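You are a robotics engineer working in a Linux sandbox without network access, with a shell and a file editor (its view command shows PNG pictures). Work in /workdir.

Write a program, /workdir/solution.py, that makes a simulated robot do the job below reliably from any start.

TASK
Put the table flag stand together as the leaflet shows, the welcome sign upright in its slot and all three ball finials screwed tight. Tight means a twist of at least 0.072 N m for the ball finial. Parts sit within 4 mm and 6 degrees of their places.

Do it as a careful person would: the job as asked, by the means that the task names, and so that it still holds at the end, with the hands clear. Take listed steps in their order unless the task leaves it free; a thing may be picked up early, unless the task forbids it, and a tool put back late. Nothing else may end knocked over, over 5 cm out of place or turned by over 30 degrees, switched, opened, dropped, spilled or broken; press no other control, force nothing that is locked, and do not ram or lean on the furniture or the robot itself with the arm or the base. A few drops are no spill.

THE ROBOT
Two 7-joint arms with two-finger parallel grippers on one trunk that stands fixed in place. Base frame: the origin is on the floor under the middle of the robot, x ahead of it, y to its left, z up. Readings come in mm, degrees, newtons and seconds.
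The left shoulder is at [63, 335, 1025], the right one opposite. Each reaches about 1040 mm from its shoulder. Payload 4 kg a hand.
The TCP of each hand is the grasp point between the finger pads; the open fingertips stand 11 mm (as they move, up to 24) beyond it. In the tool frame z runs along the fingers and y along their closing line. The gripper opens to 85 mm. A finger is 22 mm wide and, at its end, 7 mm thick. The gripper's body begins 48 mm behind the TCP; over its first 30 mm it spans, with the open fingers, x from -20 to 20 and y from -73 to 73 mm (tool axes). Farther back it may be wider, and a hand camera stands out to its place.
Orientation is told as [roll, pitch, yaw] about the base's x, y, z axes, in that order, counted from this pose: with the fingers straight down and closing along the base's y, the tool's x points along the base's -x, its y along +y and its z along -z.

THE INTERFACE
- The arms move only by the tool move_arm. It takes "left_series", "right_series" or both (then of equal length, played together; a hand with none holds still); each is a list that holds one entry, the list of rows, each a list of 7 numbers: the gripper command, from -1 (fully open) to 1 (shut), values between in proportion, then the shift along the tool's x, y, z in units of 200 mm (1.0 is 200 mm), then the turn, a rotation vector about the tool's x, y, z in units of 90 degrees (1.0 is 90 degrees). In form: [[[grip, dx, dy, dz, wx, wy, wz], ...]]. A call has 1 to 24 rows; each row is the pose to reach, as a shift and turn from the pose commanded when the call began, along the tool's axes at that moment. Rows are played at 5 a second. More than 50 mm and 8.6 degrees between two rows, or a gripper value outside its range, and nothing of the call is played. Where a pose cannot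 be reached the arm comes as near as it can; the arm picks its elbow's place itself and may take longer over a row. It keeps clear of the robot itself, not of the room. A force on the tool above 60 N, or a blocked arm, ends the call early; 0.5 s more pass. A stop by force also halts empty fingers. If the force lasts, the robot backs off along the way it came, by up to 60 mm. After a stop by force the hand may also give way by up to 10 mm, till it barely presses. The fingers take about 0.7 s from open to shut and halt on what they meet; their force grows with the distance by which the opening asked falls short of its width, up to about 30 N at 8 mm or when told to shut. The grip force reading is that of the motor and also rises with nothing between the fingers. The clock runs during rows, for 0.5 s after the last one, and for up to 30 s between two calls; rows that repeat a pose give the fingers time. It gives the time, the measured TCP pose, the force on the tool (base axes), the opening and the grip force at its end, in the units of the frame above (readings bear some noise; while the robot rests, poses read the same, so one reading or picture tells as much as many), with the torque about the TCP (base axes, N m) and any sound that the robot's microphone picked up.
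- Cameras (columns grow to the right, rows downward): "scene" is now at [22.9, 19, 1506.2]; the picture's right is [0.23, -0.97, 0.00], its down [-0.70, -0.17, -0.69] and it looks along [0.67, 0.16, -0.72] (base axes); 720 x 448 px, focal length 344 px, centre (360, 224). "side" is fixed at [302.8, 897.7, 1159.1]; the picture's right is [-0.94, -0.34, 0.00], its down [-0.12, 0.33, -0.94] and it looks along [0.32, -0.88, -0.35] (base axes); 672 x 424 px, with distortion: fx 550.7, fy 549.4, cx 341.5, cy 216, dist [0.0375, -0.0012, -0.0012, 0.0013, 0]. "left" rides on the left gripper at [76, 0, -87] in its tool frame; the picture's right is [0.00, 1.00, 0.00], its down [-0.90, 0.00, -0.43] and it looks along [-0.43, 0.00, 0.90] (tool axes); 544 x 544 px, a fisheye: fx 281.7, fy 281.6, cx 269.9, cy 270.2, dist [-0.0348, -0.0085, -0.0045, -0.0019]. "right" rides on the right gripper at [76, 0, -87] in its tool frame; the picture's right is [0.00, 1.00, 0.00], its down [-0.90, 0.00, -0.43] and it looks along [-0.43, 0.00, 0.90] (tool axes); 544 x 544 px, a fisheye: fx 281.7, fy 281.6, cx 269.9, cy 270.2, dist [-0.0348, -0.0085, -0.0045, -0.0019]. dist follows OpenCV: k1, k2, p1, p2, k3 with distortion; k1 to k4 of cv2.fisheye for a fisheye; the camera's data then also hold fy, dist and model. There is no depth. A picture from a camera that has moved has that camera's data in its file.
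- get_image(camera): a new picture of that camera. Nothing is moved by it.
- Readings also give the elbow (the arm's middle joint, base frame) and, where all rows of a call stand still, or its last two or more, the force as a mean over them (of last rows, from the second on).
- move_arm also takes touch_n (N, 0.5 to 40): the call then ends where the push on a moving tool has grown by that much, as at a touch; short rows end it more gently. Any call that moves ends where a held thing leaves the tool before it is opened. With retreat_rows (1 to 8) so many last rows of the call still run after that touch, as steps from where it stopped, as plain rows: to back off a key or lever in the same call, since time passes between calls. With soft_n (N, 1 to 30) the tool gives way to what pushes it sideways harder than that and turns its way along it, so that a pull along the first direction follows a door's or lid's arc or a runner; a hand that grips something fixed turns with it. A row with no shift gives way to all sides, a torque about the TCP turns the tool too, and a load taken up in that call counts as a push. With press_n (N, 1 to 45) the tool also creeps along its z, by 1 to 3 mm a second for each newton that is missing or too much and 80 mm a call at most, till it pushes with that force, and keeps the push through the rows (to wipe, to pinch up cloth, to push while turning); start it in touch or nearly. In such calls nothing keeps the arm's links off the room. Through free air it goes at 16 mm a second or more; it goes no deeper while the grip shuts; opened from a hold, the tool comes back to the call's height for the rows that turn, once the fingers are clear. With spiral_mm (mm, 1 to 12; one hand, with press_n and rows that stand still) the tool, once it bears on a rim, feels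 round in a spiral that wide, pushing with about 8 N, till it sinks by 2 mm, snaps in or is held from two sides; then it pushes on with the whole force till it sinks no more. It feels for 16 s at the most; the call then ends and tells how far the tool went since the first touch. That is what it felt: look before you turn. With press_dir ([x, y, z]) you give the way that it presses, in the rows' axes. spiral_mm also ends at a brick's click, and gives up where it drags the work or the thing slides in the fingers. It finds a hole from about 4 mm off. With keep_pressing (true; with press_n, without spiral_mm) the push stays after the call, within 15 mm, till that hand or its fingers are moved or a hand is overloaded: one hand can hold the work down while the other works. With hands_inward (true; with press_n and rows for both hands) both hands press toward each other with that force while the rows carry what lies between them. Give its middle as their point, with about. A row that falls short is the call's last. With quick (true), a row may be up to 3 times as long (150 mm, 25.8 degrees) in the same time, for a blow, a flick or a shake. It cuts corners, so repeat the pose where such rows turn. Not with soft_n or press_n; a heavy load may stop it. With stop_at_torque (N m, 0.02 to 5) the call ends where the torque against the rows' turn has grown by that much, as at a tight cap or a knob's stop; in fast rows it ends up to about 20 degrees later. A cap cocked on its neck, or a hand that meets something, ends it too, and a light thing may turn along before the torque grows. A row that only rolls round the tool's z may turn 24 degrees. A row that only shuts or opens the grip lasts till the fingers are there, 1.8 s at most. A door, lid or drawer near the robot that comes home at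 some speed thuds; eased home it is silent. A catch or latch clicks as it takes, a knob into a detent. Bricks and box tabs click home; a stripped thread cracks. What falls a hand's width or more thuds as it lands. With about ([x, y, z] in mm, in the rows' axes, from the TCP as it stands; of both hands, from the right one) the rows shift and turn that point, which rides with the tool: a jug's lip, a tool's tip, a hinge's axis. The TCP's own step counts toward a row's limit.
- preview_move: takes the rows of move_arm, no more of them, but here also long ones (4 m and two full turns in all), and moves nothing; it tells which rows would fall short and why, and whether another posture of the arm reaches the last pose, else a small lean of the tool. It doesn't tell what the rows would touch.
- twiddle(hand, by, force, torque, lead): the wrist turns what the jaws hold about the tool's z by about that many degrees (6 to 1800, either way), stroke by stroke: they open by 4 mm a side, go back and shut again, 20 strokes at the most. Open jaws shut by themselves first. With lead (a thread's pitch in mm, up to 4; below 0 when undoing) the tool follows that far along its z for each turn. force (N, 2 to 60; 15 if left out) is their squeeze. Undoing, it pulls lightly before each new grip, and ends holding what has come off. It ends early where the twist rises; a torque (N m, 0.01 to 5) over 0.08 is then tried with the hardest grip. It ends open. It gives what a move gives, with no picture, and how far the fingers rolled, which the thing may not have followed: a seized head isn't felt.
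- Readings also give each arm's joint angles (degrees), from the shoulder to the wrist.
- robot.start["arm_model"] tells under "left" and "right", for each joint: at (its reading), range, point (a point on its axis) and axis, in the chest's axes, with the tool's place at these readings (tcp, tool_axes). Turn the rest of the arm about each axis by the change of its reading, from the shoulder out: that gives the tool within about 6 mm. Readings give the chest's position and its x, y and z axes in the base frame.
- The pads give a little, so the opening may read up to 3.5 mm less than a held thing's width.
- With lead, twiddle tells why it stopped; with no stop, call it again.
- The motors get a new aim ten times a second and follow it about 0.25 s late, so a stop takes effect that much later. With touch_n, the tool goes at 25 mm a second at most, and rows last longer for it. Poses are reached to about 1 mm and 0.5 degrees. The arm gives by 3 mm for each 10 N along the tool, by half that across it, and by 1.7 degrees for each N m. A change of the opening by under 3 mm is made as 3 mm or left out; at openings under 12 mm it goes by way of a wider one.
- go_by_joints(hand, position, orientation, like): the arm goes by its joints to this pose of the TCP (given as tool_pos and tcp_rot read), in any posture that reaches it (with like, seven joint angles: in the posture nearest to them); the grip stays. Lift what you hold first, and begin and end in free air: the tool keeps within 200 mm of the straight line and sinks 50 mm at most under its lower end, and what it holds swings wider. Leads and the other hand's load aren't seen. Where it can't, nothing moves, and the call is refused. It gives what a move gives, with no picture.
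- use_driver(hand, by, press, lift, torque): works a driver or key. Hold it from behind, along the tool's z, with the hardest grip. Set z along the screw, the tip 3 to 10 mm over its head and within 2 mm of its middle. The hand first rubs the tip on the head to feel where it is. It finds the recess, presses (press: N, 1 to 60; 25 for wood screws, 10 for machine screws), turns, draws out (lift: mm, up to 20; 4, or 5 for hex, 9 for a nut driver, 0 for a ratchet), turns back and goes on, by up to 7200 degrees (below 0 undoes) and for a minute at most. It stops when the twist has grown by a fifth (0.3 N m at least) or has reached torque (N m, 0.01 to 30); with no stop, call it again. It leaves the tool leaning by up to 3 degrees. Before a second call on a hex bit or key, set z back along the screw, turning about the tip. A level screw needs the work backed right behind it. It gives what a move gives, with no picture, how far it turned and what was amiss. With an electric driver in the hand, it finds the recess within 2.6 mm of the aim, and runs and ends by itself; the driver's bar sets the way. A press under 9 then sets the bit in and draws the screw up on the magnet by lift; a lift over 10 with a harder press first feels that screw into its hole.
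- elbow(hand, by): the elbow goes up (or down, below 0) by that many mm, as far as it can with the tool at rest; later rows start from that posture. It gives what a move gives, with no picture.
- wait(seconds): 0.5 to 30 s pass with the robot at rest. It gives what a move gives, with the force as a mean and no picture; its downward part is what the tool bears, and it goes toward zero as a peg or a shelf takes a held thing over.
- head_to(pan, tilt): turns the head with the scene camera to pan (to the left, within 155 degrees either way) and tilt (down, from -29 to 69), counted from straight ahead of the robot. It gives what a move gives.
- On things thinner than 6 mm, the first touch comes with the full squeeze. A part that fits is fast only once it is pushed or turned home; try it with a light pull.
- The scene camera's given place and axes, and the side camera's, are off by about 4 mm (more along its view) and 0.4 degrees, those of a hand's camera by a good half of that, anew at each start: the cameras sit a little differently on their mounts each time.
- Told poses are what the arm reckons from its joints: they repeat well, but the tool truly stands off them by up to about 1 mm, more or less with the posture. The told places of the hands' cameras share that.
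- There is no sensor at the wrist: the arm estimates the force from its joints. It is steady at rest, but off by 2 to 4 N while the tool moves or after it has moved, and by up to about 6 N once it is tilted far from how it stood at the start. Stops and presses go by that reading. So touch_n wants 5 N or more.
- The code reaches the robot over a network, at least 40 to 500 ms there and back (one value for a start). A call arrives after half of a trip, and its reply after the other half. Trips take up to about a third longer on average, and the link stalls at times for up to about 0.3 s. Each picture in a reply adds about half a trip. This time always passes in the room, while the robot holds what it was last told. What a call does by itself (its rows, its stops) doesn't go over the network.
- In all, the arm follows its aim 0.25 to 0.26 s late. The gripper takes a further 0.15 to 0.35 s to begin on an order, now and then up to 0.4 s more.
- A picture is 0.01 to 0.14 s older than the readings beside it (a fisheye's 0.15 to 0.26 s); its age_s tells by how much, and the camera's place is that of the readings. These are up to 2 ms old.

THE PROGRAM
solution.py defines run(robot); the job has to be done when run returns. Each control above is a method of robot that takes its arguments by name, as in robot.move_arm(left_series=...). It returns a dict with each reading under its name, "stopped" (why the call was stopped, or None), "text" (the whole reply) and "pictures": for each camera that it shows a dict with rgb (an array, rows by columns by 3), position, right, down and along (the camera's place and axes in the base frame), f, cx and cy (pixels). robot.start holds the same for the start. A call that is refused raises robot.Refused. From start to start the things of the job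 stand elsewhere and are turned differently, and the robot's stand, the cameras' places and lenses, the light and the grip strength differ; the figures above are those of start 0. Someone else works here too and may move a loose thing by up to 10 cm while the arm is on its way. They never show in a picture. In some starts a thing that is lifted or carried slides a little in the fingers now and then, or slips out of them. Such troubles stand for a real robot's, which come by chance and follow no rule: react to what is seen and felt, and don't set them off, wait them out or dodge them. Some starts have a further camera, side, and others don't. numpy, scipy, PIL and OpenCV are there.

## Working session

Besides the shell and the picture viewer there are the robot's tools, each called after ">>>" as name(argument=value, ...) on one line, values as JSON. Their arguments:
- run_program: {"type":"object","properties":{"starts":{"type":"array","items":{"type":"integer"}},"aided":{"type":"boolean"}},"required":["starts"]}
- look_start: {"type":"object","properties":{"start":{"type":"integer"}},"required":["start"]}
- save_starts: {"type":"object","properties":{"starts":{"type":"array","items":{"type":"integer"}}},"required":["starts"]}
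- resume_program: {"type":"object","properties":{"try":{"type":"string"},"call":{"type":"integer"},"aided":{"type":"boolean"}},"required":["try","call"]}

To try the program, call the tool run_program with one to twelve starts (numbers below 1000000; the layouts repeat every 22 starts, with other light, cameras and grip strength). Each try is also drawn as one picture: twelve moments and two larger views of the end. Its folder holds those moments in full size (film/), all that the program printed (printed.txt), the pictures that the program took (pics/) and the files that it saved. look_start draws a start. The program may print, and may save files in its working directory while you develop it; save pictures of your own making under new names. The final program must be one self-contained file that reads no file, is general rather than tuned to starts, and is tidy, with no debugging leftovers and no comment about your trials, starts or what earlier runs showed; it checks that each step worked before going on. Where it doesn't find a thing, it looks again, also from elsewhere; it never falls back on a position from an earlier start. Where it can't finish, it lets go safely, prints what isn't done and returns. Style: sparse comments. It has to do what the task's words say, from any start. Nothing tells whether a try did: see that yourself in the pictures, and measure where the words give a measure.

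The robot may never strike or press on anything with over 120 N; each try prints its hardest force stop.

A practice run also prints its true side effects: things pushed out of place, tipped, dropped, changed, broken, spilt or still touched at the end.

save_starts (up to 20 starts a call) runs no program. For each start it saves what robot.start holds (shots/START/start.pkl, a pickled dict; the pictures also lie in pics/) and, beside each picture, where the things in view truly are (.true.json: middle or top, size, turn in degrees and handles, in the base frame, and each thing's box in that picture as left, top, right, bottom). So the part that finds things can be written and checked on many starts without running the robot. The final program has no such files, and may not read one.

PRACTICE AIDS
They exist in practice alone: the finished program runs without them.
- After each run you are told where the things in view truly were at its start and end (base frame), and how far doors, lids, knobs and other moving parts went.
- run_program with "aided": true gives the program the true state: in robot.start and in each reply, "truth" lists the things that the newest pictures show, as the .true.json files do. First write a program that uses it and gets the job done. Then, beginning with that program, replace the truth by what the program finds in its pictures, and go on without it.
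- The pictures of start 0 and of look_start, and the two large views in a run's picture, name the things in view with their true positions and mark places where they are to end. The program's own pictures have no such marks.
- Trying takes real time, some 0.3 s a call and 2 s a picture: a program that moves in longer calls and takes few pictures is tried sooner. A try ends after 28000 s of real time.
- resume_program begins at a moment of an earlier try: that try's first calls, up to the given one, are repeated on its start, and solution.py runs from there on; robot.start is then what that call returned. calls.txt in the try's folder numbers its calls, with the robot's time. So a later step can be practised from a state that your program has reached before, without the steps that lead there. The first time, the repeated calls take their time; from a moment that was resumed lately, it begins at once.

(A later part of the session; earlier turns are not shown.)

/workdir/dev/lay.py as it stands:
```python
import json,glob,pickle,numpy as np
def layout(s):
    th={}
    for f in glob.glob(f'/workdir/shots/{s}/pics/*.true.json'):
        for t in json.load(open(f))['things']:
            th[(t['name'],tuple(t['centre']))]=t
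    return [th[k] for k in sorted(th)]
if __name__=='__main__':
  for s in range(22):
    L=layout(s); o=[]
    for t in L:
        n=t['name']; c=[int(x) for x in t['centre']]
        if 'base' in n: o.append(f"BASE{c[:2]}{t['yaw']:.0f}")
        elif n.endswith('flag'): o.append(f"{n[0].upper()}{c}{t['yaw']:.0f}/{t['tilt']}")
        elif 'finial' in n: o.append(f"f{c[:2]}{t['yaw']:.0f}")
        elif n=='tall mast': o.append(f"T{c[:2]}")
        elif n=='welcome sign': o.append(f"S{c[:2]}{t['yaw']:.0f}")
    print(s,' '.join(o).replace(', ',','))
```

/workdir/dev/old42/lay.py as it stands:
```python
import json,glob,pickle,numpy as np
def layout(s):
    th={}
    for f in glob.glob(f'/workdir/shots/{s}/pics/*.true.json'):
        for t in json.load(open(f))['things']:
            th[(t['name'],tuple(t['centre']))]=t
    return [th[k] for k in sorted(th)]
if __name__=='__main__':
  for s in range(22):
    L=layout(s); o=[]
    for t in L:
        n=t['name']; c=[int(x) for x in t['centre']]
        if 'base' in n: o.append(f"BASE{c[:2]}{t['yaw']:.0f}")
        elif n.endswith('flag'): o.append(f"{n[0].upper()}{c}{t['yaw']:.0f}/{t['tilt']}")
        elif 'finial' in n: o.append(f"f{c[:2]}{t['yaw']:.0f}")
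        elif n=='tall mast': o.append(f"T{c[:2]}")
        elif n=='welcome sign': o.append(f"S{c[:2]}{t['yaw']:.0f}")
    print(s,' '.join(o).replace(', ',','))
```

View /tmp/m.png

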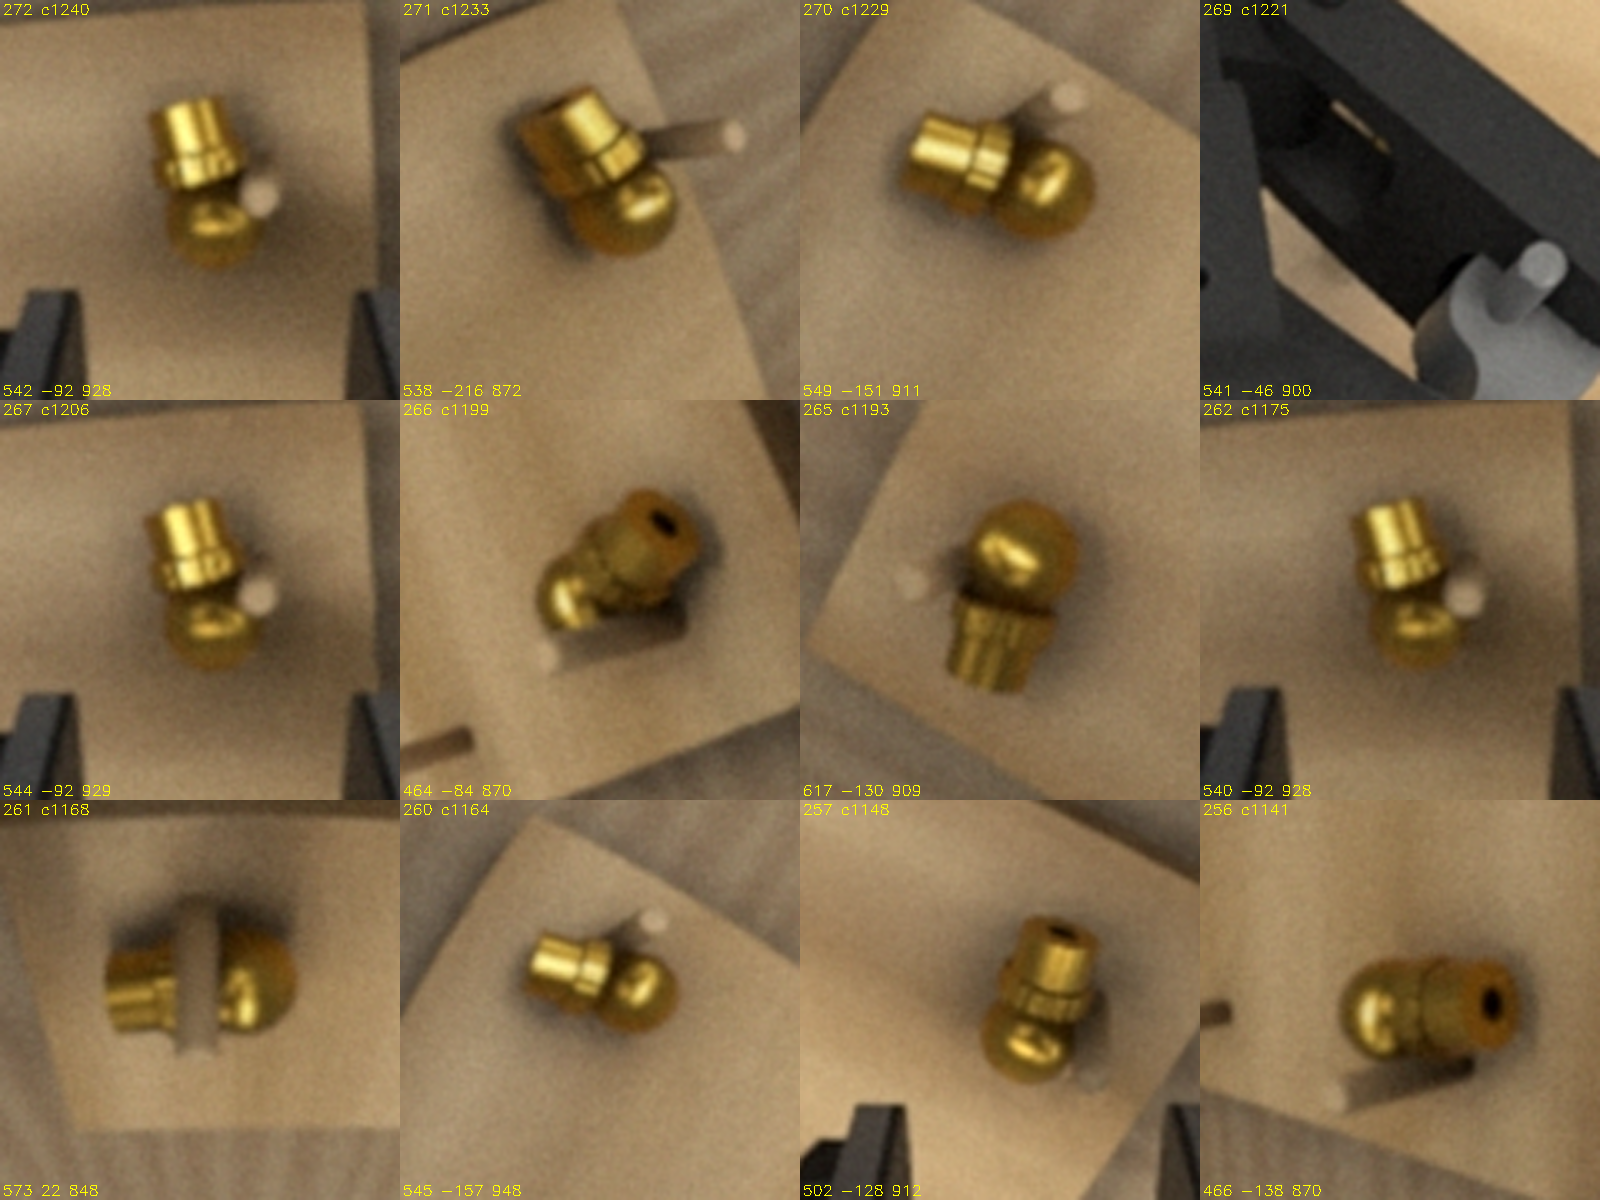

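```bash
cd /workdir/dev; cat build.sh; echo ------; cat x_hooks.py; echo ------; cat x_drop.py; echo ------; cat x_part.py; echo -----; cat tplan.py; echo -----; cat lib.py; cat sub.py; nproc
```

```text
cd /workdir/dev; cat a_core.py b_boxes.py b_shapes.py c_vision.py d_motion.py e_scene.py f_handling.py g_job.py > ../solution.py
if [ "$1" != clean ]; then cat x_hooks.py x_job.py $1 >> ../solution.py; fi
cd /tmp; python -c "exec(open(\"/workdir/solution.py\").read())"
------


import pickle, time, traceback
np.set_printoptions(precision=1, suppress=True, linewidth=170)
TRUTH = {}
T0 = time.process_time()
def log(*a):
    print('%6.0f' % SC[0].now['clock'], *a, flush=True)
SC = []
_init = Scene.__init__
def init(s, robot):
    SC.append(s); s.count = 0; s.note = ''
    get = robot.get_image
    def get_image(**k):
        r = get(**k); s.truth = r.get('truth') or []; s.raw = r['pictures'][k['camera']]; return r
    robot.get_image = get_image
    _init(s, robot)
Scene.__init__ = init
_snap = Scene.snap
def snap(s, arm):
    p = _snap(s, arm); s.count += 1; p.n = s.count; p.side = arm.side; p.truth = s.truth
    cv2.imwrite('p%03d.jpg' % p.n, s.raw['rgb'][..., ::-1], [cv2.IMWRITE_JPEG_QUALITY, 97, cv2.IMWRITE_JPEG_SAMPLING_FACTOR, cv2.IMWRITE_JPEG_SAMPLING_FACTOR_444])
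    pickle.dump(dict(pic={k: v for k, v in s.raw.items() if k != 'rgb'}, side=arm.side, tool=p.tool, blockers=p.blockers, camera=s.cameras.get(arm), truth=s.truth,
                     parts=[(q.name, None if q.local is None else q.T) for q in s.parts], hosts=[s.parts.index(q.host) if q.host in s.parts else q.host and q.host.side for q in s.parts], now={k: v for k, v in s.now.items() if k not in ('pictures', 'text', 'truth', 'arm_model')}), open('p%03d.pkl' % p.n, 'wb'))
    return p
Scene.snap = snap
def versus(part, truth):
    ts = [t for t in truth if t['name'] == part.name.replace('base', 'flag stand base')]
    if part.local is None: return 'NONE'
    if not ts: return ''
    t = min(ts, key=lambda t: norm(part.middle - t['centre']))
    yaw = heading(-part.T[:3, 2] if 'finial' in part.name else part.T[:3, 0])
    if part.name.endswith(('mast', 'finial')) and part.host: return 'err %s tilt %.0f/%s' % (part.middle - t['centre'], angle(part.T[:3, 2], Z), t['tilt'])
    return 'err %s yaw %.0f/%.0f tilt %.0f/%s' % (part.middle - t['centre'], yaw, t['yaw'], angle(part.T[:3, 2], Z), t['tilt'])
_examine = Scene.examine
def examine(s, part):
    r = _examine(s, part); log('examine', part.name, bool(r), 'p%d' % s.count, part.middle, versus(part, s.truth)); return r
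Scene.examine = examine
_play = Arm.play
def play(arm, steps, **o):
    A = arm.T
    try: return _play(arm, steps, **o)
    except Trouble as t:
        if 'short' in str(t): log('SHORT', A[:3, 3], '->', steps[-1][0][:3, 3], 'at', arm.T[:3, 3], np.array(gap(arm.T, steps[-1][0])), arm.q, 'other', arm.other.T[:3, 3], arm.other.q, '\n', arm.rig.now['text'][:900])
        raise
Arm.play = play
------

_insert = Handler.insert
def insert(s, arm, goal):
    part = arm.load
    if part is s.sign and not hasattr(s, 'dropped'):
        s.dropped = 1
        ghost = Part('', SIGN, turned(part.T, rot(part.T[:3, 0], 30 * np.sign(np.sin(s.now['clock'] * 77))), part.middle))
        s.put_down(arm, Goal(None, *s.free_spots(ghost), 15))
        s.lose(part); log('DROPPED'); return
    _insert(s, arm, goal)
    if part is s.sign: raise Enough
Handler.insert = insert
Job.gather = lambda s, p: s.gathered.add(p)
------
_ph = Handler.press_home
ENG = [26, 19, 13]
def ph(s, arm, goal, seat):
    part = arm.load
    if part not in s.flags: return _ph(s, arm, goal, seat)
    e = ENG.pop(0); log('RELEASE AT', e)
    arm.follow(goal.tool(part, seat, goal.depth + 4), 3)
    arm.feel(goal.tool(part, seat, goal.depth - e))
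    s.fit_load(arm, s.snaps(arm), goal.host, 0.0); goal.offset(part)
    return True
Handler.press_home = ph
_st = Job.steps
def st(s):
    if not ENG or len(ENG) < 3 and s.daring: s.snaps(s.arms[0]); raise Enough
    return _st(s)
Job.steps = st
-----
from lib import *
from sim import world
def desc(plan):
    _,arm,g,T,_,seat=plan
    return '%s%.0f/%.0f%s'%(arm.side[0],g.width,angle(T[:3,2],-Z),('s%d'%g.slew if g.slew else '')+('TAIL' if plan.hold[0,3]>70 and g.width<2 and plan.hold[0,2]<-.45 and backed(plan.hold,-16)[0,3]>52 else ''))
class Dry(Job):
    def find(s,p): return True
    def pick(s,p,plan): s.out.append(p.name[:2]+':'+desc(plan)); plan.arm.load=p; plan.arm.grasps=plan.grasps; s.last=plan
    def put_down(s,arm,goal): arm.load.T=goal.seats[goal.costs.argmin()]; arm.load=None; s.out[-1]+='>aside'
    def insert(s,arm,goal):
        p=arm.load; p.host=goal.host; p.local=goal.seats[s.last.seat]; arm.load=None
        if p in s.flags: s.out[-1]+='@%.0f'%s.aside(p)
    def aim(s,flag,aside,tolerance):
        for _ in range(7):
            e=s.facing*(aside-s.aside(flag))
            if abs(e)<tolerance: return
            a,path,turn=s.turning_plan(flag.host,e); s.out.append('t%.0f'%turn); flag.local=flag.local@pose(R=rot(Z*flag.local[2,2],turn))
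    def tighten(s,f,flag):
        a,sh,path=s.screwing_plan(f,flag); s.out.append('[%s%.0f/%.0f]'%(a.side[0],sh[0],sh[1]-sh[2])); s.tight.add(f)
        flag.local=flag.local@pose(R=rot(Z*flag.local[2,2],-s.facing*s.aside(flag)))
    def survey(s): pass
    def review(s): pass
def load_job(n):
    j=Dry(FakeRobot(START)); j.cameras={1:1}; j.out=[]
    for q in world(n):
        p=[p for p in j.parts if p.name==q.name and p.local is None][0]; p.T=q.T
    j.place_holders(); ys=beads(j.scenery(j.leaflet))[:,1]; j.span=vec(ys.min(),ys.max())
    return j
if __name__=='__main__':
  for n in eval(sys.argv[1]):
    j=load_job(n); t0=time.time(); miss=[p.name for p in j.parts if p.local is None]
    if any('holder' not in m for m in miss): print(n,'missing',miss); continue
    ok=j.assemble()
    print(n,ok,'%.0fs'%(time.time()-t0),'x%.0f'%j.base.T[0,3],' '.join(j.out),flush=True)
-----
import sys,glob,pickle,time,os
for f in ('a_core','b_boxes','b_shapes','c_vision','d_motion','e_scene','f_handling','g_job'):
    exec(compile(open(f'/workdir/dev/{f}.py').read(),f'/workdir/dev/{f}.py','exec'))
np.set_printoptions(precision=2,suppress=True,linewidth=170)
START=pickle.load(open('/workdir/shots/0/start.pkl','rb'))
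class FakeRobot:
    class Refused(Exception): pass
    def __init__(s,now): s.start=dict(now); s.start.setdefault('arm_model',START['arm_model'])
def load_pic(f):
    d=pickle.load(open(f,'rb')); rig=Rig(FakeRobot(d['now'])); a=rig.arms[d['side']=='right']
    p=Picture(d['pic'],a.T,np.concatenate([a.boxes(),a.other.boxes()])); p.side=d['side']; p.name=f; p.opening=a.opening; p.truth=d['truth']; p.raw=d['pic']['rgb']
    return p
NOTHING=np.empty((0,4,4))
def load_run(D,pat='survey',offsets=None):
    if offsets is None and os.path.exists(D+'/offs.pkl'): offsets=pickle.load(open(D+'/offs.pkl','rb'))
    ps=[load_pic(f) for f in sorted(glob.glob(D+f'/snap*{pat}*.pkl'))]
    sv=ps if pat=='survey' else [p for p in ps if 'survey' in p.name] or load_run(D)
    for s in HANDS:
        wood=np.median(np.vstack([p.table_tones() for p in sv if p.side==s]),0)
        for p in ps:
            if p.side==s: p.wood=wood; p.develop(wood,np.zeros(3) if offsets is None else offsets[s])
    return ps
RUNS=['/workdir/runs/019_start0']+sorted(glob.glob('/workdir/runs/020_*'))
def draw(p,parts,scale=2,crop=None,scenery=np.empty((0,4,4)),gamma=.8):
    im=cv2.resize(np.uint8(255*(p.raw[...,::-1]/255.)**gamma),None,fx=scale,fy=scale,interpolation=cv2.INTER_CUBIC)
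    for part in parts:
        r=edges(p,part,np.concatenate([scenery,p.blockers]+[o.boxes for o in parts if o is not part]),2)
        for uv,s,o in zip(p.project(r[:,:3]),r[:,7],r[:,6]):
            cv2.circle(im,tuple(np.int32(((uv+.5)*scale-.5)*16)),12,(0,255,0) if s>.5 and abs(o)<1 else (255,0,255),-1,cv2.LINE_AA,4)
    if crop:
        c,h=crop; uv=np.int32(np.clip(p.project(c),h,544-h)*scale); h=int(h*scale); im=im[uv[1]-h:uv[1]+h,uv[0]-h:uv[0]+h]
    return im
def tile(ims,cols,out='/tmp/m.png'):
    h=max(i.shape[0] for i in ims);w=max(i.shape[1] for i in ims)
    o=np.zeros((h*((len(ims)+cols-1)//cols),w*cols,3),np.uint8)
    for k,i in enumerate(ims): o[h*(k//cols):h*(k//cols)+i.shape[0],w*(k%cols):w*(k%cols)+i.shape[1]]=i
    cv2.imwrite(out,o)
SHAPES={'leaflet':LEAFLET,'base':BASE,'welcome sign':SIGN,'tall mast':TALL_MAST,'short mast':SHORT_MAST,'pink flag':PINK_FLAG,'red flag':RED_FLAG,'white flag':WHITE_FLAG,'ball finial':FINIAL,'sign holder':SIGN_HOLDER,'mast holder':MAST_HOLDER,'flag holder':FLAG_HOLDER}
def rundir(r): return r if os.path.isdir(r) else glob.glob('/workdir/runs/'+r+'*')[0]
def cams(D):
    c={}
    for f in sorted(glob.glob(D+'/p0[0-3]*.pkl')):
        d=pickle.load(open(f,'rb'))
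        if d['camera'] is not None: c[d['side']]=d['camera']
    return c
def pic(D,n):
    D=rundir(D); d=pickle.load(open(D+'/p%03d.pkl'%n,'rb')); raw=cv2.imread(D+'/p%03d.jpg'%n)[...,::-1]
    p=Picture({**d['pic'],'rgb':raw},d['tool'],d['blockers']); p.raw=raw; p.n=n; p.side=d['side']; p.truth=d['truth']; p.now=d['now']
    p.parts=[Part(a,SHAPES[a],T) for a,T in d['parts']]
    cam=d['camera'] or cams(D).get(d['side'])
    if cam is None: cam=(np.median(p.table_tones(),0),np.zeros(3))
    p.develop(*cam); return p
def load_fit(D,n):
    D=rundir(D); f=pickle.load(open(D+'/f%03d.pkl'%n,'rb')); f['pictures']=[pic(D,k) for k in f['pics']]
    f['parts']=[Part(a,SHAPES[a],T) for a,T in zip(f['names'],f['after'])]
    for p,h in zip(f['parts'],f.get('hosts',[])):
        if h is not None: p.hand_to(f['parts'][h])
    return f
def settle(parts,ps,scenery):
    src=open('/workdir/dev/c_vision.py').read(); src=src[src.index('def fit('):src.index('def resting')].replace('def fit(','def _f(').replace('        picture.eye = eye\n','        pass\n')
    exec(src,globals()); _f(parts,[(q.T,np.zeros(6)) for q in parts],ps,scenery,(7,5,3,2,2))
def sub(f,a,b):
    f='/workdir/dev/'+f; s=open(f).read(); assert s.count(a)==1,(f,a,s.count(a)); open(f,'w').write(s.replace(a,b))
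2
```

```bash
cd /workdir; ls shots | tr '\n' ' '; echo; ls runs | tr '\n' ' '; echo; cat dev/tstuck.py; cat dev/x_slip.py; cat dev/replay.py
```

```text
0 1 10 11 12 13 14 15 16 17 18 19 2 20 203 21 210 211 22 23 24 25 3 4 5 6 7 8 9 
003_start0 004_start0 005_start7 006_start7 007_start7 008_start7 009_start7 010_start7 011_start7 012_start1 012_start2 012_start3 012_start4 012_start5 012_start6 013_start7 014_start7 015_start7 016_start7 017_start6 018_start6 019_start0 020_start26 020_start28 020_start30 020_start31 020_start33 020_start34 020_start37 020_start38 020_start39 020_start40 020_start41 020_start43 021_start37 022_start37 023_start0 024_start7 025_start7 026_start7 027_start0 027_start12 027_start17 027_start21 027_start7 027_start9 028_start21 028_start44 028_start45 028_start46 028_start47 028_start48 028_start49 028_start50 028_start51 028_start52 028_start53 028_start56 029_start45 030_start45 031_start54 031_start55 031_start57 031_start58 031_start59 031_start60 031_start61 031_start62 031_start63 031_start64 031_start66 031_start73 032_start59 033_start0 033_start2 033_start4 033_start9 034_start0 034_start2 034_start4 034_start9 035_start74 035_start75 035_start76 035_start77 035_start78 035_start79 035_start80 035_start81 035_start82 035_start83 035_start84 035_start85 036_start78 037_start82 038_start86 038_start87 038_start88 038_start89 038_start90 038_start91 038_start92 038_start93 039_start100 039_start101 039_start102 039_start103 039_start104 039_start105 039_start94 039_start95 039_start96 039_start97 039_start98 039_start99 040_start106 040_start107 040_start108 040_start109 040_start110 040_start111 040_start112 040_start113 040_start114 040_start115 040_start116 040_start122 041_start113 042_start113 043_start113 044_start130 044_start131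 044_start132 044_start133 044_start134 044_start135 044_start136 044_start137 044_start138 044_start139 044_start140 044_start141 045_start200 045_start201 045_start202 045_start203 045_start204 045_start205 045_start206 045_start207 045_start208 045_start209 045_start210 045_start211 047_start203 047_start211 048_start212 048_start213 048_start214 048_start215 048_start216 048_start217 048_start218 048_start219 048_start220 048_start221 048_start222 048_start223 
from restore import *
import re,collections
rng=np.random.default_rng(1); C=collections.Counter()
for D in sorted(glob.glob('/workdir/runs/035_*'))[int(sys.argv[1])::2]:
    L=open(D+'/log.txt').read(); L=L[L.index("STEP ['put a finial on']"):]
    n=int(re.search(r'examine ball finial True p(\d+)',L).group(1)); j=restore(D,n)
    homes=[f.middle for f in j.finials]; f=j.finials[0]; keep=f.T
    goal=j.stud_goal(j.mast_in(HOLES[2])); got=0; t0=time.time()
    while got<6:
        p=homes[rng.integers(3)]*(1,1,0)+(0,0,748)+rng.normal(0,(45,45,0))
        f.T=pose(p,rot(Z,rng.uniform(0,360))@rot(Y,88))
        r=clearance(beads(f.boxes)[None],j.scenery(f))[0]
        if not(-.5<r<1.5 and f.middle[0]>495): continue
        got+=1; res='none'
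        if j.plan(f,goal): res='direct'
        else:
            pl=j.plan(f,Goal(None,*j.free_spots(f),15))
            if pl: res='aside%d'%pl.grasps.width
            else:
                def shove(part,options,o,force):
                    for i in j.ranked(np.array([x[0] for x in options]),20):
                        _,arm,T,s=options[i]
                        if j.can_follow(arm,[backed(T,AWAY),T,shifted(T,s)]): return True
                j.shove=shove
                if j.nudge(f): res='nudge'
        C[res]+=1; print(D[-7:],n,f.middle,res,end=' | ',flush=True)
    print('%.0f s'%(time.time()-t0))
print(C)

LIMIT, TROUBLES = 7000, 40
ODDS = {'sign': .25, 'mast': .45, 'flag': .4, 'finial': .35}
def let_slip(arm):
    arm.play([(arm.T, grip_for(arm.grasps.width + 9))] * 3); arm.open_to(0)
    log('DROPPED', arm.load.name, arm.load.middle); arm.rig.doom = None
    raise Trouble('deliberate slip')
_pick = Handler.pick
def pick(s, part, plan):
    if not hasattr(s, 'dice'): s.dice, s.had = np.random.default_rng(int(1000 * abs(s.base.middle[1]))), set()
    s.doom = None
    _pick(s, part, plan)
    if part not in s.had and s.daring == 0:
        s.had.add(part)
        if s.dice.random() < ODDS[part.name.split()[-1]]:
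            if s.dice.random() < .4: let_slip(plan.arm)
            s.doom = s.dice.uniform(40, 200)
Handler.pick = pick
_bj = Arm.by_joints
def by_joints(arm, a, b):
    s = arm.rig
    if arm.load and getattr(s, 'doom', None):
        tcp = arm.poses(np.array([a, b]))[:, :3, 3]; d = norm(tcp[1] - tcp[0]); doom, s.doom = s.doom, None
        if d > doom:
            _bj(arm, a, a + (b - a) * doom / d); let_slip(arm)
        _bj(arm, a, b); s.doom = doom - d
    else: _bj(arm, a, b)
Arm.by_joints = by_joints
_st = Job.steps
def steps2(s):
    if s.daring > 1.3: raise Enough
    return _st(s)
Job.steps = steps2
from lib import *
import json
CAM=np.column_stack([vec(0,1,0),np.cross(SIGHT,vec(0,1,0)),SIGHT])
def campose(d): return pose(d['position'],np.column_stack([d[k] for k in ('right','down','along')]))
def start_of(run): return pickle.load(open('/workdir/shots/%s/start.pkl'%run.split('start')[1],'rb'))
def mount(run,side):
    S=start_of(run); return inv(Rig(FakeRobot(S)).arms[side=='right'].T)@campose(S['pictures'][side])
def upics(run,idx,opening):
    D=rundir(run); fs=[f for f in sorted(glob.glob(D+'/pics/*.png'),key=lambda f:int(f.split('/')[-1].split('_')[0])) if not f.split('/')[-1].startswith('000_')]; out=[]
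    for i in idx:
        d=json.load(open(fs[i][:-3]+'json')); d['rgb']=cv2.imread(fs[i])[...,::-1]
        T=campose(d)@inv(mount(run,fs[i].split('_')[-1][:-4])); T=pose(T[:3,3],frame(T[:3,2],T[:3,0]))
        p=Picture(d,T,placed(T,hand_boxes(opening))); p.raw=d['rgb']; p.side=fs[i].split('_')[-1][:-4]; p.n=i; out.append(p)
    return out
def overview(run):
    ps=upics(run,range(12),85); cams={}
    for s in HANDS:
        own=[p for p in ps if p.side==s]; wood=np.median(np.vstack([p.table_tones() for p in own]),0)
        for p in own: p.develop(wood,np.zeros(3))
        cams[s]=wood,lens_offset(own,85)
        for p in own: p.develop(*cams[s])
    return ps,cams
class Rep(Job):
    def overview(s): return s.ps
    def examine(s,p): s.log.append('DOUBT %s %s'%(p.name,p.middle)); return []
    def locate(s,kind,*a,**k):
        r=Job.locate(s,kind,*a,**k); s.log.append('%s %s'%(kind[0].name,' | '.join('%.2f %s'%(q,np.round(apply(T,kind[0].shape.middle))) for q,T in r[:len(kind)+2]))); s.found[kind[0].name]=r; return r
def survey(run,seed=0):
    j=Rep(FakeRobot(start_of(run))); j.rng=np.random.default_rng(seed); j.ps,j.cams=overview(run); j.log=[]; j.found={}; j.survey(); return j
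if __name__=='__main__':
    j=survey(sys.argv[1]); print(j.cams); print('\n'.join(j.log))
```

```bash
cd /workdir; for d in runs/04[458]_*; do n=$(grep -c "Could not" $d/printed.txt); if [ $n -gt 0 ]; then echo "== $d"; grep -E "Could not|Not done|together" $d/printed.txt | cut -c1-150; fi; done; cat dev/sim.py; sed -n 883,1060p solution.py
```

```text
== runs/044_start130
222 Could not bring the ball finial forward: stopped in row 6 (left hand): the held thing left the tool; the commanded pose is now the measured one
2096 Could not put a finial on: stopped in row 6 (left hand): the held thing left the tool; the commanded pose is now the measured one
2699 The flag stand is together.
== runs/044_start131
1465 Could not put a finial on: stopped (right hand): the held thing left the tool; the commanded pose is now the measured one
1626 Could not put a finial on: stopped (left hand): the held thing left the tool; the commanded pose is now the measured one
2180 Could not put a finial on: stopped in row 5 (left hand): the held thing left the tool; the commanded pose is now the measured one
2688 Could not put a finial on: the ball finial isn't to be found
3289 Could not put a finial on: the ball finial isn't to be found
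3774 Could not put a finial on: the ball finial isn't to be found
== runs/044_start134
304 Could not put the sign in its slot: the base isn't where it was
404 Could not put the sign in its slot: there is no grasp for the welcome sign
446 Could not put the sign in its slot: there is no grasp for the welcome sign
482 Could not put the sign in its slot: there is no grasp for the welcome sign
653 Could not put the sign in its slot: there is no grasp for the welcome sign
703 Could not put the sign in its slot: there is no grasp for the welcome sign
756 Could not put the sign in its slot: there is no grasp for the welcome sign
== runs/044_start135
253 Could not put the sign in its slot: the base isn't where it was
2590 The flag stand is together.
== runs/045_start200
Could not put the white flag on: the white flag can't be placed as it is held
Could not put a finial on: the ball finial isn't where it was
The flag stand is together.
== runs/045_start201
Could not put the white flag on: stopped (left hand): the held thing left the tool; the commanded pose is now the measured one
The flag stand is together.
== runs/045_start202
Could not put a finial on: the ball finial isn't where it was
The flag stand is together.
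== runs/045_start203
Could not bring the red flag forward: stopped (left hand): the held thing left the tool; the commanded pose is now the measured one
Could not put a finial on: the ball finial isn't seen in its place
Could not turn the white flag aside: the fingers closed to 0 mm
Could not set a mast: there is no grasp for the short mast
Could not set a mast: there is no grasp for the short mast
Could not set a mast: there is no grasp for the short mast
Could not set a mast: there is no grasp for the short mast
Could not set a mast: there is no grasp for the short mast
Not done: the short mast isn't mounted; the white flag isn't mounted; the ball finial isn't mounted; the ball finial isn't mounted; the ball finial is
== runs/045_start207
Could not put the red flag on: the red flag has moved
The flag stand is together.
== runs/045_start208
Could not put the red flag on: the red flag can't be placed as it is held
The flag stand is together.
== runs/045_start210
Could not put a finial on: stopped (right hand): the held thing left the tool; the commanded pose is now the measured one
Could not put a finial on: the ball finial isn't to be found
Could not put a finial on: the ball finial isn't to be found
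Could not put a finial on: the ball finial isn't to be found
Could not put a finial on: there is no grasp for the ball finial
Could not put a finial on: the ball finial isn't to be found
Could not put a finial on: the ball finial isn't to be found
Could not put a finial on: the ball finial isn't to be found
Not done: the ball finial isn't mounted; a finial isn't tight
== runs/045_start211
Could not put the white flag on: the white flag isn't to be found
Could not put the white flag on: the white flag isn't to be found
Could not put the pink flag on: stopped in row 6 (right hand): the held thing left the tool; the commanded pose is now the measured one
Could not put the pink flag on: stopped (right hand): the held thing left the tool; the commanded pose is now the measured one
Could not put the white flag on: the white flag isn't to be found
Could not put the white flag on: there is no grasp for the white flag
Could not put the white flag on: the white flag isn't to be found
Could not put the white flag on: there is no grasp for the white flag
Could not put the white flag on: there is no grasp for the white flag
Could not put the white flag on: there is no grasp for the white flag
Could not put the white flag on: the white flag isn't to be found
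Could not put the white flag on: the white flag isn't to be found
Could not put the white flag on: the white flag isn't to be found
Not done: the white flag isn't mounted; the ball finial isn't mounted; the ball finial isn't mounted; the ball finial isn't mounted; a finial isn't ti
== runs/048_start214
Could not put a finial on: stopped (left hand): the held thing left the tool; the commanded pose is now the measured one
Could not put a finial on: stopped (right hand): the held thing left the tool; the commanded pose is now the measured one
The flag stand is together.
== runs/048_start217
Could not put a finial on: the fingers closed to 0 mm
The flag stand is together.
== runs/048_start223
Could not put a finial on: stopped (left hand): the held thing left the tool; the commanded pose is now the measured one
Could not put a finial on: stopped (left hand): the held thing left the tool; the commanded pose is now the measured one
Could not put a finial on: the fingers closed to 23 mm
Could not put a finial on: the fingers closed to 22 mm
Could not put a finial on: the fingers closed to 23 mm
Could not put a finial on: the fingers closed to 23 mm
Could not put a finial on: the fingers closed to 22 mm
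Could not put a finial on: the fingers closed to 22 mm
Not done: the ball finial isn't mounted; a finial isn't tight
# crude offline stand-in: python sim.py layout [base=dx,dy,yaw] [drop=name]
from lib import *
from lay import layout
RAW=START['pictures']['left']
COL={k:v for k,v in dict(wood=(0,0,0),white=(-.14,-.18,.1),brass=(.15,.58,-.3),red=(.75,-.06,-1),pink=(.28,-.33,-.5),blue=(-.46,-.5,-.7),dark=(-.14,-.18,-1.6),board=(.01,.08,.25),peg=(.01,.05,-.4)).items()}
def colour(n):
    a,b,l=COL[n]; g=np.log(130)+l; return np.exp([g+a+.17,g,g-b-.24])-6
def world(s):
    out=[]
    for t in layout(s):
        n=t['name'].replace('flag stand ',''); c=vec(*t['centre']); R=rot(Z,t['yaw'])
        if n not in SHAPES: continue
        sh=SHAPES[n]
        if n=='leaflet': T=pose(c-R@vec(0,67,0),R); T[2,3]=740
        else:
            if n.endswith('flag'): R=R@rot(Y,4.7*(80<t['tilt']<100 and c[2]<746))@rot(X,t['tilt'])
            if 'finial' in n: R=R@rot(Z,180)@rot(Y,88)
            if n=='mast holder': R=R@rot(Z,90)
            T=pose(c-R@sh.middle,R)
            if n.endswith('flag') and c[2]<746: T[2,3]=747
        out.append(Part(n,sh,T))
    names=[p.name for p in out]
    if 'leaflet' not in names: out.append(Part('leaflet',LEAFLET,pose((890,30,740),rot(Z,-90))))
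    if 'mast holder' not in names:
        f=np.array([p.T[:3,3] for p in out if p.name.endswith('mast')]); out.append(Part('mast holder',MAST_HOLDER,pose((*f.mean(0)[:2],740),frame(Z,f[0]-f[1]))))
    return out
def cloud(sh,memo={}):
    if id(sh) not in memo:
        r=np.random.default_rng(0); o=[]
        for _,V in sh.solids:
            a,b,c=V[r.integers(len(V),size=(3,2500))]; t,u=r.random((2,2500,1)); o+=[V,a+t*(b-a),a+t*(b-a)+u*(c-a-t*(b-a))]
        memo[id(sh)]=np.vstack(o)
    return memo[id(sh)]
class Hand:
    def __init__(s,side):
        s.side=side; s.chain=Chain(START['arm_model'][side],vec(*START['chest position'])); s.q=vec(*START[side+'_joint angles']); s.opening=85.; s.held=None; s.mode=None
    @property
    def T(s): p,R=s.chain.forward(s.q[None])[:2]; return pose(p[0],R[0])
class Sim:
    class Refused(Exception): pass
    def __init__(s,n,opts):
        s.parts=world(n); s.hands={k:Hand(k) for k in HANDS}; s.clock=0; s.opts=opts; s.base=s.named('base')[0]; s.rng=np.random.default_rng(n)
        s.err={k:s.rng.normal(0,.7,3) for k in HANDS}; s.tight={}
        s.start={**START,**s.reply()}; s.cam=None
    def named(s,n): return [p for p in s.parts if n in p.name]
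    def reply(s,stopped=None):
        r=dict(clock=s.clock,stopped=stopped)
        for k,h in s.hands.items():
            T=h.T; r.update({k+'_tool_pos':list(T[:3,3]),k+'_tcp_rot':list(Rotation.from_matrix(T[:3,:3]@DOWN).as_euler('xyz',degrees=True)),k+'_joint angles':list(h.q),k+'_opening':h.opening,k+'_wrist_force':[0,0,0],k+'_torque':[0,0,0],k+'_finger_force':0})
        return r
    def wait(s,seconds): s.clock+=seconds+.5; return s.reply()
    def go_by_joints(s,hand,position,orientation,like):
        h=s.hands[hand]; s.clock+=1.5+np.abs(h.q-like).max()/25; h.q=vec(*like)
        if h.mode in('mast','screw','engaged'): print('SIM: travels while holding',h.mode)
        if 'base' in s.opts and norm(h.T[:3,3]-s.base.T[:3,3])<float(s.opts.get('near',200)):
            d=eval(s.opts.pop('base')); s.base.T=shifted(turned(s.base.T,rot(Z,d[2]),s.base.T[:3,3]),(*d[:2],0)); print('SIM: base moved')
        if h.mode=='load' and s.opts.get('drop','?') in h.held.name and h.T[0,3]>600:
            s.opts.pop('drop'); s.release(h); h.opening=0; print('SIM: dropped'); return s.reply('the held thing left the tool')
        return s.reply()
    def seats(s,p):
        B=s.base; masts=[m for m in s.named(' mast') if m.host is B]
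        if 'sign' in p.name: return [(B,SLOT-8*Z,8,1.5)]
        if 'mast' in p.name: return [(B,h-21*Z,21,1.2) for h in HOLES]
        if 'flag' in p.name: return [(m,(top_of(m)-SLEEVE)*Z,62,2) for m in masts]
        return [(m,(top_of(m)-2)*Z,2,2) for m in masts]
    def seat(s,p):
        for host,at,depth,tol in s.seats(p):
            d=apply(inv(host.T),p.T[:3,3])-at
            if norm(d[:2])<8 and d[2]<depth and abs(p.T[2,2])>.9: return host,at,d[2],(norm(d[:2])<tol or d[2]<depth-4),depth
    def contact(s,h):
        if h.mode!='load': return False
        p=h.held; q=s.seat(p)
        if q and q[3] and 'finial' in p.name and q[2]<.3:
            p.host=q[0]; p.local=pose(q[1],frame(Z,q[0].T[:3,:3].T@p.T[:3,0])); h.mode='engaged'; h.z=h.T[2,3]; return False
        if q: return q[2]<-.2 or not q[3]
        return apply(p.T,p.shape.corners)[:,2].min()<739.5
    def release(s,h):
        p=h.held
        if h.mode=='load':
            q=s.seat(p); p.hand_to(None)
            if q and q[3] and 'finial' not in p.name:
                L=inv(q[0].T)@p.T; p.host=q[0]; p.local=pose(q[1],frame(Z*L[2,2],L[:3,0] if 'sign' not in p.name else X*L[0,0]))
            else:
                low=apply(p.T,p.shape.corners)[:,2].min()-740
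                if low>5 or p.name.endswith(('mast','sign')):
                    print('SIM: fell',p.name,low); R,z=p.shape.rests[2 if 'flag' in p.name else -1]; p.T=pose((560,np.clip(p.T[1,3],-250,400),740+z),rot(Z,s.rng.uniform(0,360))@R)
                    while clearance(beads(p.boxes)[None],np.concatenate([o.boxes for o in s.parts if o is not p]))[0]<15: p.T=shifted(p.T,(0,-20,0))
                else: p.T=shifted(p.T,-low*Z)
        h.held=h.mode=None
    def grip(s,h,want):
        if want>h.opening+.5:
            if h.held: s.release(h)
            h.opening=want
        elif want<h.opening-.5 and not h.held:
            for p in s.parts:
                if norm(p.middle-h.T[:3,3])>150 or p.name in('leaflet','base') or 'holder' in p.name or isinstance(p.host,Hand) and 'sign' not in p.name: continue
                best=None; c=backed(h.T,-15)[:3,3]
                for yaw in (range(-35,36,5) if not p.host else [0]):
                    T=turned(p.T,rot(Z,yaw),c); P=apply(inv(h.T)@T,cloud(p.shape)); tip=fingertip(h.opening)
                    P=P[(abs(P[:,0])<11)&(P[:,2]<tip+1)&(P[:,2]>tip-37)&(abs(P[:,1])<h.opening/2+3)]
                    if len(P)>5 and (best is None or np.ptp(P[:,1])+abs(yaw)/25<best[0]): best=(np.ptp(P[:,1])+abs(yaw)/25,np.ptp(P[:,1]),T,(P[:,1].max()+P[:,1].min())/2)
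                if best and best[1]>want:
                    h.opening=best[1]-.4; h.held=p
                    if not p.host or isinstance(p.host,Hand):
                        if p.host: p.host.held=p.host.mode=None; p.hand_to(None)
                        p.T=shifted(best[2],-best[3]*h.T[:3,1]); p.hand_to(h); h.mode='load'
                    else: h.mode='screw' if 'finial' in p.name else 'mast'
                    if abs(best[3])>2.5: print('SIM: off-centre grasp',p.name,best[3])
                    return
            h.opening=want
    def move_arm(s,left_series=None,right_series=None,**o):
        h=s.hands['left' if left_series else 'right']; rows=np.array((left_series or right_series)[0]); T0=last=h.T; s.clock+=.9
        if not 0<len(rows)<=24: raise ValueError('rows %d'%len(rows))
        if 'spiral_mm' in o:
            q=s.seat(h.held)
            if q: d=apply(q[0].T,q[1]+max(0,q[2]-5)*Z)-h.held.T[:3,3]; h.q=h.chain.refine(h.q[None],shifted(T0,d))[0][0]
            s.clock+=5; return s.reply('spiral')
        for r in rows:
            T=T0@pose(r[1:4]*200,from_rotvec(r[4:]*90)); d,a=gap(last,T)
            if d>50 or a>8.6: raise ValueError('row too long %.1f %.1f'%(d,a))
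            s.clock+=.2 if 'touch_n' not in o else max(.2,d/25); s.grip(h,(1-r[0])*42.5); n=int(d/.7)+1 if h.mode in('load','engaged') and d<6 else 1
            for k in range(n):
                q,A=h.q,h.T; h.q=h.chain.refine(q[None],blend(last,T,(k+1)/n))[0][0]
                if s.contact(h) and h.T[2,3]<A[2,3] or h.mode=='engaged' and h.T[2,3]<h.z-1:
                    h.q=q
                    if 'touch_n' in o: return s.reply('touch')
                turn=rotvec(h.T[:3,:3]@A[:3,:3].T)[2]; p=h.held
                if h.mode=='engaged': p.host.local[2,3]=9+max(0,h.T[2,3]-h.z)
                if h.mode=='screw' and any(x.held is p.host for x in s.hands.values()):
                    room=(p.local[2,3]-top_of(p.host)+7)/.8*360; go=max(turn,-room); p.local=p.local@pose(go/360*.8*Z,rot(Z,go)); turn-=go
                    s.tight[p]=s.tight.get(p,0)-turn
                    if s.tight[p]<60: turn=0
                if h.mode in('mast','screw'): m=p if h.mode=='mast' else p.host; m.local=m.local@pose(R=rot(Z,turn))
                if h.opening>80 and o.get('touch_n',0)>20: s.base.T=shifted(s.base.T,(h.T-A)[:3,3]*(1,1,0)*.93)
            last=T
        return s.reply()
    def get_image(s,camera):
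        h=s.hands[camera]; T=h.T; A=T[:3,:3]@np.column_stack([Y,np.cross(SIGHT,Y),SIGHT]); told=apply(T,LENS); eye=told+T[:3,:3]@s.err[camera]
        data={**{k:v for k,v in RAW.items() if k!='rgb'},'position':told,'right':A[:,0],'down':A[:,1],'along':A[:,2]}
        if s.cam is None:
            s.cam=Picture({**data,'rgb':np.zeros((544,544,3))},T,NOTHING); s.cam.axes=np.eye(3); s.rays=np.float32(s.cam.ray(grid(np.arange(544),np.arange(544))[:,::-1])).reshape(544,544,3)
        cam=s.cam; cam.axes,cam.eye=A,eye; rays=s.rays@np.float32(A.T); depth=(740-eye[2])/np.minimum(rays[...,2],-1e-3)
        im=np.where((depth<900)[...,None],colour('wood'),colour('white')*.7)
        things=[(p.T,c,V,k) for p in s.parts for k,L in enumerate((p.shape.solids,p.shape.marks)) for c,V in L if c!='crease']
        for x in s.hands.values(): things+=[(x.T,'dark',apply(B,grid((-1,1),(-1,1),(-1,1))*B[3,:3]),0) for B in hand_boxes(x.opening)[:11 if x is h else 13]]
        for P,c,V,mark in things:
            e=apply(inv(P),eye); W=(V-e)@frame(V.mean(0)-e,vec(.6,.5,.4))
            if W[:,2].min()<3 and c=='dark' or ((apply(P,V)-eye)@A[:,2]).max()<0: continue
            ring=V[cv2.convexHull(np.float32(100*W[:,:2]/np.maximum(W[:,2:],1)),returnPoints=False).ravel()]
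            ring=np.linspace(ring,np.roll(ring,-1,0),20,endpoint=False).transpose(1,0,2).reshape(-1,3)
            m=np.zeros((544,544),np.uint8); cv2.fillPoly(m,[np.int32(cam.project(apply(P,ring))*16)],255,cv2.LINE_AA,4); v,u=np.nonzero(m>190)
            if not len(v): continue
            R=np.eye(3) if len(V)!=8 or np.ptp(V[:,1])<100 or c!='white' or len(set(V[:,2].round(1)))<3 else rot(X,-25)
            way=rays[v,u]@P[:3,:3]@R+1e-9; lo,hi=((V@R).min(0)-e@R)/way,((V@R).max(0)-e@R)/way; t=np.minimum(lo,hi); d=t.max(1)-mark*(.3+.2*(c[0]=='-'))
            if len(V)>8 and not mark: d=np.maximum(d,np.minimum(d+4,np.abs((V.mean(0)-e)@way.T)-np.ptp(V[:,0])/2))
            k=d<depth[v,u]; depth[v[k],u[k]]=d[k]; name=c if c[0]!='-' else [p for p in s.parts if p.T is P or np.allclose(p.T,P)][0].shape.solids[0][0]
            im[v[k],u[k]]=colour(name)*(vec(.8,.72,1)[t.argmax(1)][k,None] if len(V)==8 and not (c=='white' and np.ptp(V[:,1])<5) else .9)
        data['rgb']=np.uint8(np.clip(cv2.GaussianBlur(im,(0,0),.7)+s.rng.normal(0,1.5,im.shape),0,255)); s.clock+=.3
        truth=[dict(name=p.name.replace('base','flag stand base'),centre=p.middle,yaw=heading(p.T[:3,0]),tilt=round(angle(p.T[:3,2],Z))) for p in s.parts]
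        return dict(pictures={camera:data},truth=truth)
if __name__=='__main__':
    n=int(sys.argv[1]); opts=dict(a.split('=') for a in sys.argv[2:]); D='/tmp/sim%d'%n; os.system('rm -rf %s; mkdir -p %s'%(D,D)); os.chdir(D)
    import lib
    for f in ('x_hooks','x_job'): exec(compile(open(f'/workdir/dev/{f}.py').read(),f'/workdir/dev/{f}.py','exec'),lib.__dict__)
    robot=Sim(n,opts); lib.run(robot)
    print(n,'end',[(p.name[:5],p.host and p.host.name[:5],*([round(wrap(heading(p.T[:3,0])-heading(robot.base.T[:3,0])),1)] if 'flag' in p.name else []),*([round(robot.tight.get(p,0))] if 'fin' in p.name else [])) for p in robot.parts if p.name!='base' and p.name!='leaflet' and 'holder' not in p.name])
# ------------------------------------------------------------------ motion

class Trouble(Exception):
    pass


class Arm:
    def __init__(self, rig, side):
        self.rig, self.side = rig, side
        self.out = 1 if side == "left" else -1
        self.chain = Chain(rig.now["arm_model"][side], vec(*rig.now["chest position"]))
        self.grip = grip_for(self.opening)
        self.load = self.grasps = self.way_out = None

    @property
    def T(self):
        R = Rotation.from_euler("xyz", self.rig.now[self.side + "_tcp_rot"], degrees=True)
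        return pose(self.rig.now[self.side + "_tool_pos"], R.as_matrix() @ DOWN)

    @property
    def q(self):
        return vec(*self.rig.now[self.side + "_joint angles"])

    @property
    def opening(self):
        return max(0.0, self.rig.now[self.side + "_opening"])

    @property
    def other(self):
        return self.rig.arms[self.side == "left"]

    def boxes(self, T=None, q=None, opening=None):
        """The hand's and the links' boxes, as they stand or at another posture."""
        T, q = (self.T, self.q) if T is None else (T, q)
        joints = self.chain.forward(q[None])[2][0, 1::2]
        links = [placed(pose(a, frame(b - a, Z + 0.01)), box((-48, 48), (-48, 48), (-45, norm(b - a) + 45)))
                 for a, b in zip(joints, joints[1:])]
        return np.concatenate([placed(T, hand_boxes(self.opening if opening is None else opening)), *links])

    def link_room(self, q, boxes):
        shoulder, elbow, wrist = self.chain.forward(q)[2][:, 1::2, None].transpose(1, 0, 2, 3)
        t = np.linspace(0, 1, 7)[:, None]
        P = np.concatenate([elbow + 0.6 * t * (shoulder - elbow), elbow + t * (wrist - elbow)], 1)
        return clearance(np.pad(P, ((0, 0), (0, 0), (0, 1)), constant_values=52), boxes)

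    def poses(self, q):
        p, R = self.chain.forward(q)[:2]
        T = np.tile(np.eye(4), (len(q), 1, 1))
        T[:, :3, :3], T[:, :3, 3] = R, p
        return T

    def strain(self, T):
        """A cost for how far the arm must stretch to each pose; infinite out of its reach."""
        d = np.linalg.norm(backed(T, self.chain.hand)[..., :3, 3] - self.chain.shoulder, axis=-1)
        spare = self.chain.upper + self.chain.fore - 13 - d
        return np.where((d > 360) & (spare > 0), np.maximum(0, 1.5 - spare / 20), np.inf)

    def postures(self, path, boxes):
        """Postures at the path's first pose from which the rest can be followed, best first."""
        start = q = self.chain.postures(path[0])
        margin, room = np.full(len(q), 180.0), np.full(len(q), 180.0)
        for T in path:
            if not len(q):
                break
            q, err = self.chain.refine(q, T, 5)
            margin = np.minimum(margin, self.chain.margin(q))
            room = np.minimum(room, self.link_room(q, boxes))
            good = (err < 1) & (margin > 7) & (room > 8)
            start, q, margin, room = start[good], q[good], margin[good], room[good]
        if not len(q):
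            return start
        elbow = self.chain.forward(start)[2][:, 3]
        cost = (0.1 * np.abs(start - self.q).sum(1) + 3 * np.maximum(0, 30 - margin) - room
                - 0.08 * elbow[:, 2] + 0.2 * np.maximum(0, 230 - self.out * elbow[:, 1]))
        return start[np.argsort(cost)]

    def route(self, goal, boxes):
        """Joint waypoints to goal: the straight way, or one bowed upward and back."""
        load = placed(inv(self.T), self.load.boxes) if self.load else NOTHING
        spheres, rng = np.vstack([hand_beads(self.opening), beads(load)]), self.rig.rng

        def room(q):
            T = self.poses(q)
            over_table = np.minimum(T[:, 0, 3] - AREA[0, 0], self.rig.span[1] - T[:, 1, 3]) - 40
            return np.column_stack([clearance(carried(T, spheres), boxes), self.link_room(q, boxes),
                                    over_table if self.load else np.full(len(q), np.inf)])

        ends = room(np.array([self.q, goal])) - 1.5
        for i in range(70):
            way = [self.q, goal]
            if i:
                first, last = rng.choice([0, 0, 0.15, 0.3], 2)
                q = self.q + vec(first, 0.5, 1 - last)[:, None] * (goal - self.q)
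                bow = rng.uniform((-1, -0.5, 0.3), (0.4, 0.5, 1)) * min(40 + 12 * i, 260) + rng.normal(0, i, (3, 3))
                back = rng.uniform(40, 130, (3, 1)) * (rng.random((3, 1)) < vec(0.4, 0, 0.4)[:, None])
                T = shifted(backed(self.poses(q), back), np.where(back, 0.2, 1) * bow)
                q[1] += rng.normal(0, np.clip(i - 15, 0, 30), 7)
                q = np.clip(self.chain.refine(q, T, 4)[0], self.chain.low + 5, self.chain.high - 5)
                way = [self.q, *q, goal]
            q = np.vstack([np.linspace(a, b, int(np.abs(b - a).max() / 2) + 3) for a, b in zip(way, way[1:])])
            tcp = self.chain.forward(q)[0]
            gone = np.linalg.norm(tcp[:, None] - tcp[[0, -1]], axis=2, keepdims=True)
            need = (ends + gone * (0.12, 0, 0.12)).min(1, initial=18)
            if (room(q[::4]) >= need[::4]).all() and (room(q) >= need).all():
                return way
        return None

    def travel(self, postures, boxes):
        for goal in postures[:4]:
            way = self.route(goal, boxes)
            try:
                if way:
                    for a, b in zip(way, way[1:]):
                        self.by_joints(a, b)
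                    return True
            except self.rig.robot.Refused:
                continue
        return False

    def by_joints(self, a, b):
        """Goes from posture a to b, in halves where the way is curved or is refused."""
        poses, span = self.poses(np.linspace(a, b, 9)), np.abs(b - a).max()
        tcp, T = poses[:, :3, 3], poses[-1]
        if (np.linalg.norm(tcp - np.linspace(tcp[0], tcp[-1], 9), axis=1).max() < 110
                and tcp[:, 2].min() > tcp[[0, -1], 2].min() - 25):
            angles = Rotation.from_matrix(T[:3, :3] @ DOWN).as_euler("xyz", degrees=True)
            try:
                self.rig.call("go_by_joints", hand=self.side, position=T[:3, 3].tolist(),
                              orientation=angles.tolist(), like=b.tolist())
                return
            except self.rig.robot.Refused:
                if span < 20 and not self.rig.daring:
                    raise
                if span < 20:
                    if self.feel(T, 12) > 3:
                        raise Trouble(f"something is in the {self.side} arm's way")
                    return
        self.by_joints(a, (a + b) / 2)
        self.by_joints((a + b) / 2, b)

    def play(self, steps, **options):
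        """One call through (pose, grip) steps, counted from where the tool stands; True if it is held back."""
        back = inv(self.T)
        rows = [[float(v) for v in (grip, *(back @ T)[:3, 3] / 200, *rotvec((back @ T)[:3, :3]) / 90)]
                for T, grip in steps]
        self.grip = steps[-1][1]
        stopped = self.rig.call("move_arm", **{self.side + "_series": [rows]}, **options)["stopped"]
        short = max(gap(self.T, steps[-1][0])) > 8
        if short and not options and len(steps) > 1:
            raise Trouble(f"the {self.side} arm fell short")
        return bool(stopped) or short

    def follow(self, T, step=20.0, **options):
        A = self.T
        shift, turn = gap(A, T)
        n = int(max(shift / step, turn / 6)) + 1
        steps = [(blend(A, T, (i + 1) / n), self.grip) for i in range(n)]
        return any(self.play(steps[i:i + 24], **options) for i in range(0, n, 24))

    def feel(self, T, force=6.0):
        """Moves toward T until something is in the way, and gives the millimetres left."""
        start, left = self.T, np.inf
        while self.follow(T, 4, touch_n=force):
            left, before = gap(self.T, T)[0], left
            if left < 2.5 or left > before - 1.5:
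                return left
            self.follow(shifted(self.T, 2.5 * unit(start[:3, 3] - T[:3, 3])))
        return 0.0

    def spiral(self, direction):
        """Presses along direction and feels round for the hole."""
        self.follow(shifted(self.T, -2.5 * direction))
        self.play([(self.T, self.grip)] * 3, press_n=8, spiral_mm=3, press_dir=(direction @ self.T[:3, :3]).tolist())

    def open_to(self, opening):
        if abs(grip_for(opening) - self.grip) > 0.01:
            self.play([(self.T, grip_for(opening))])
```

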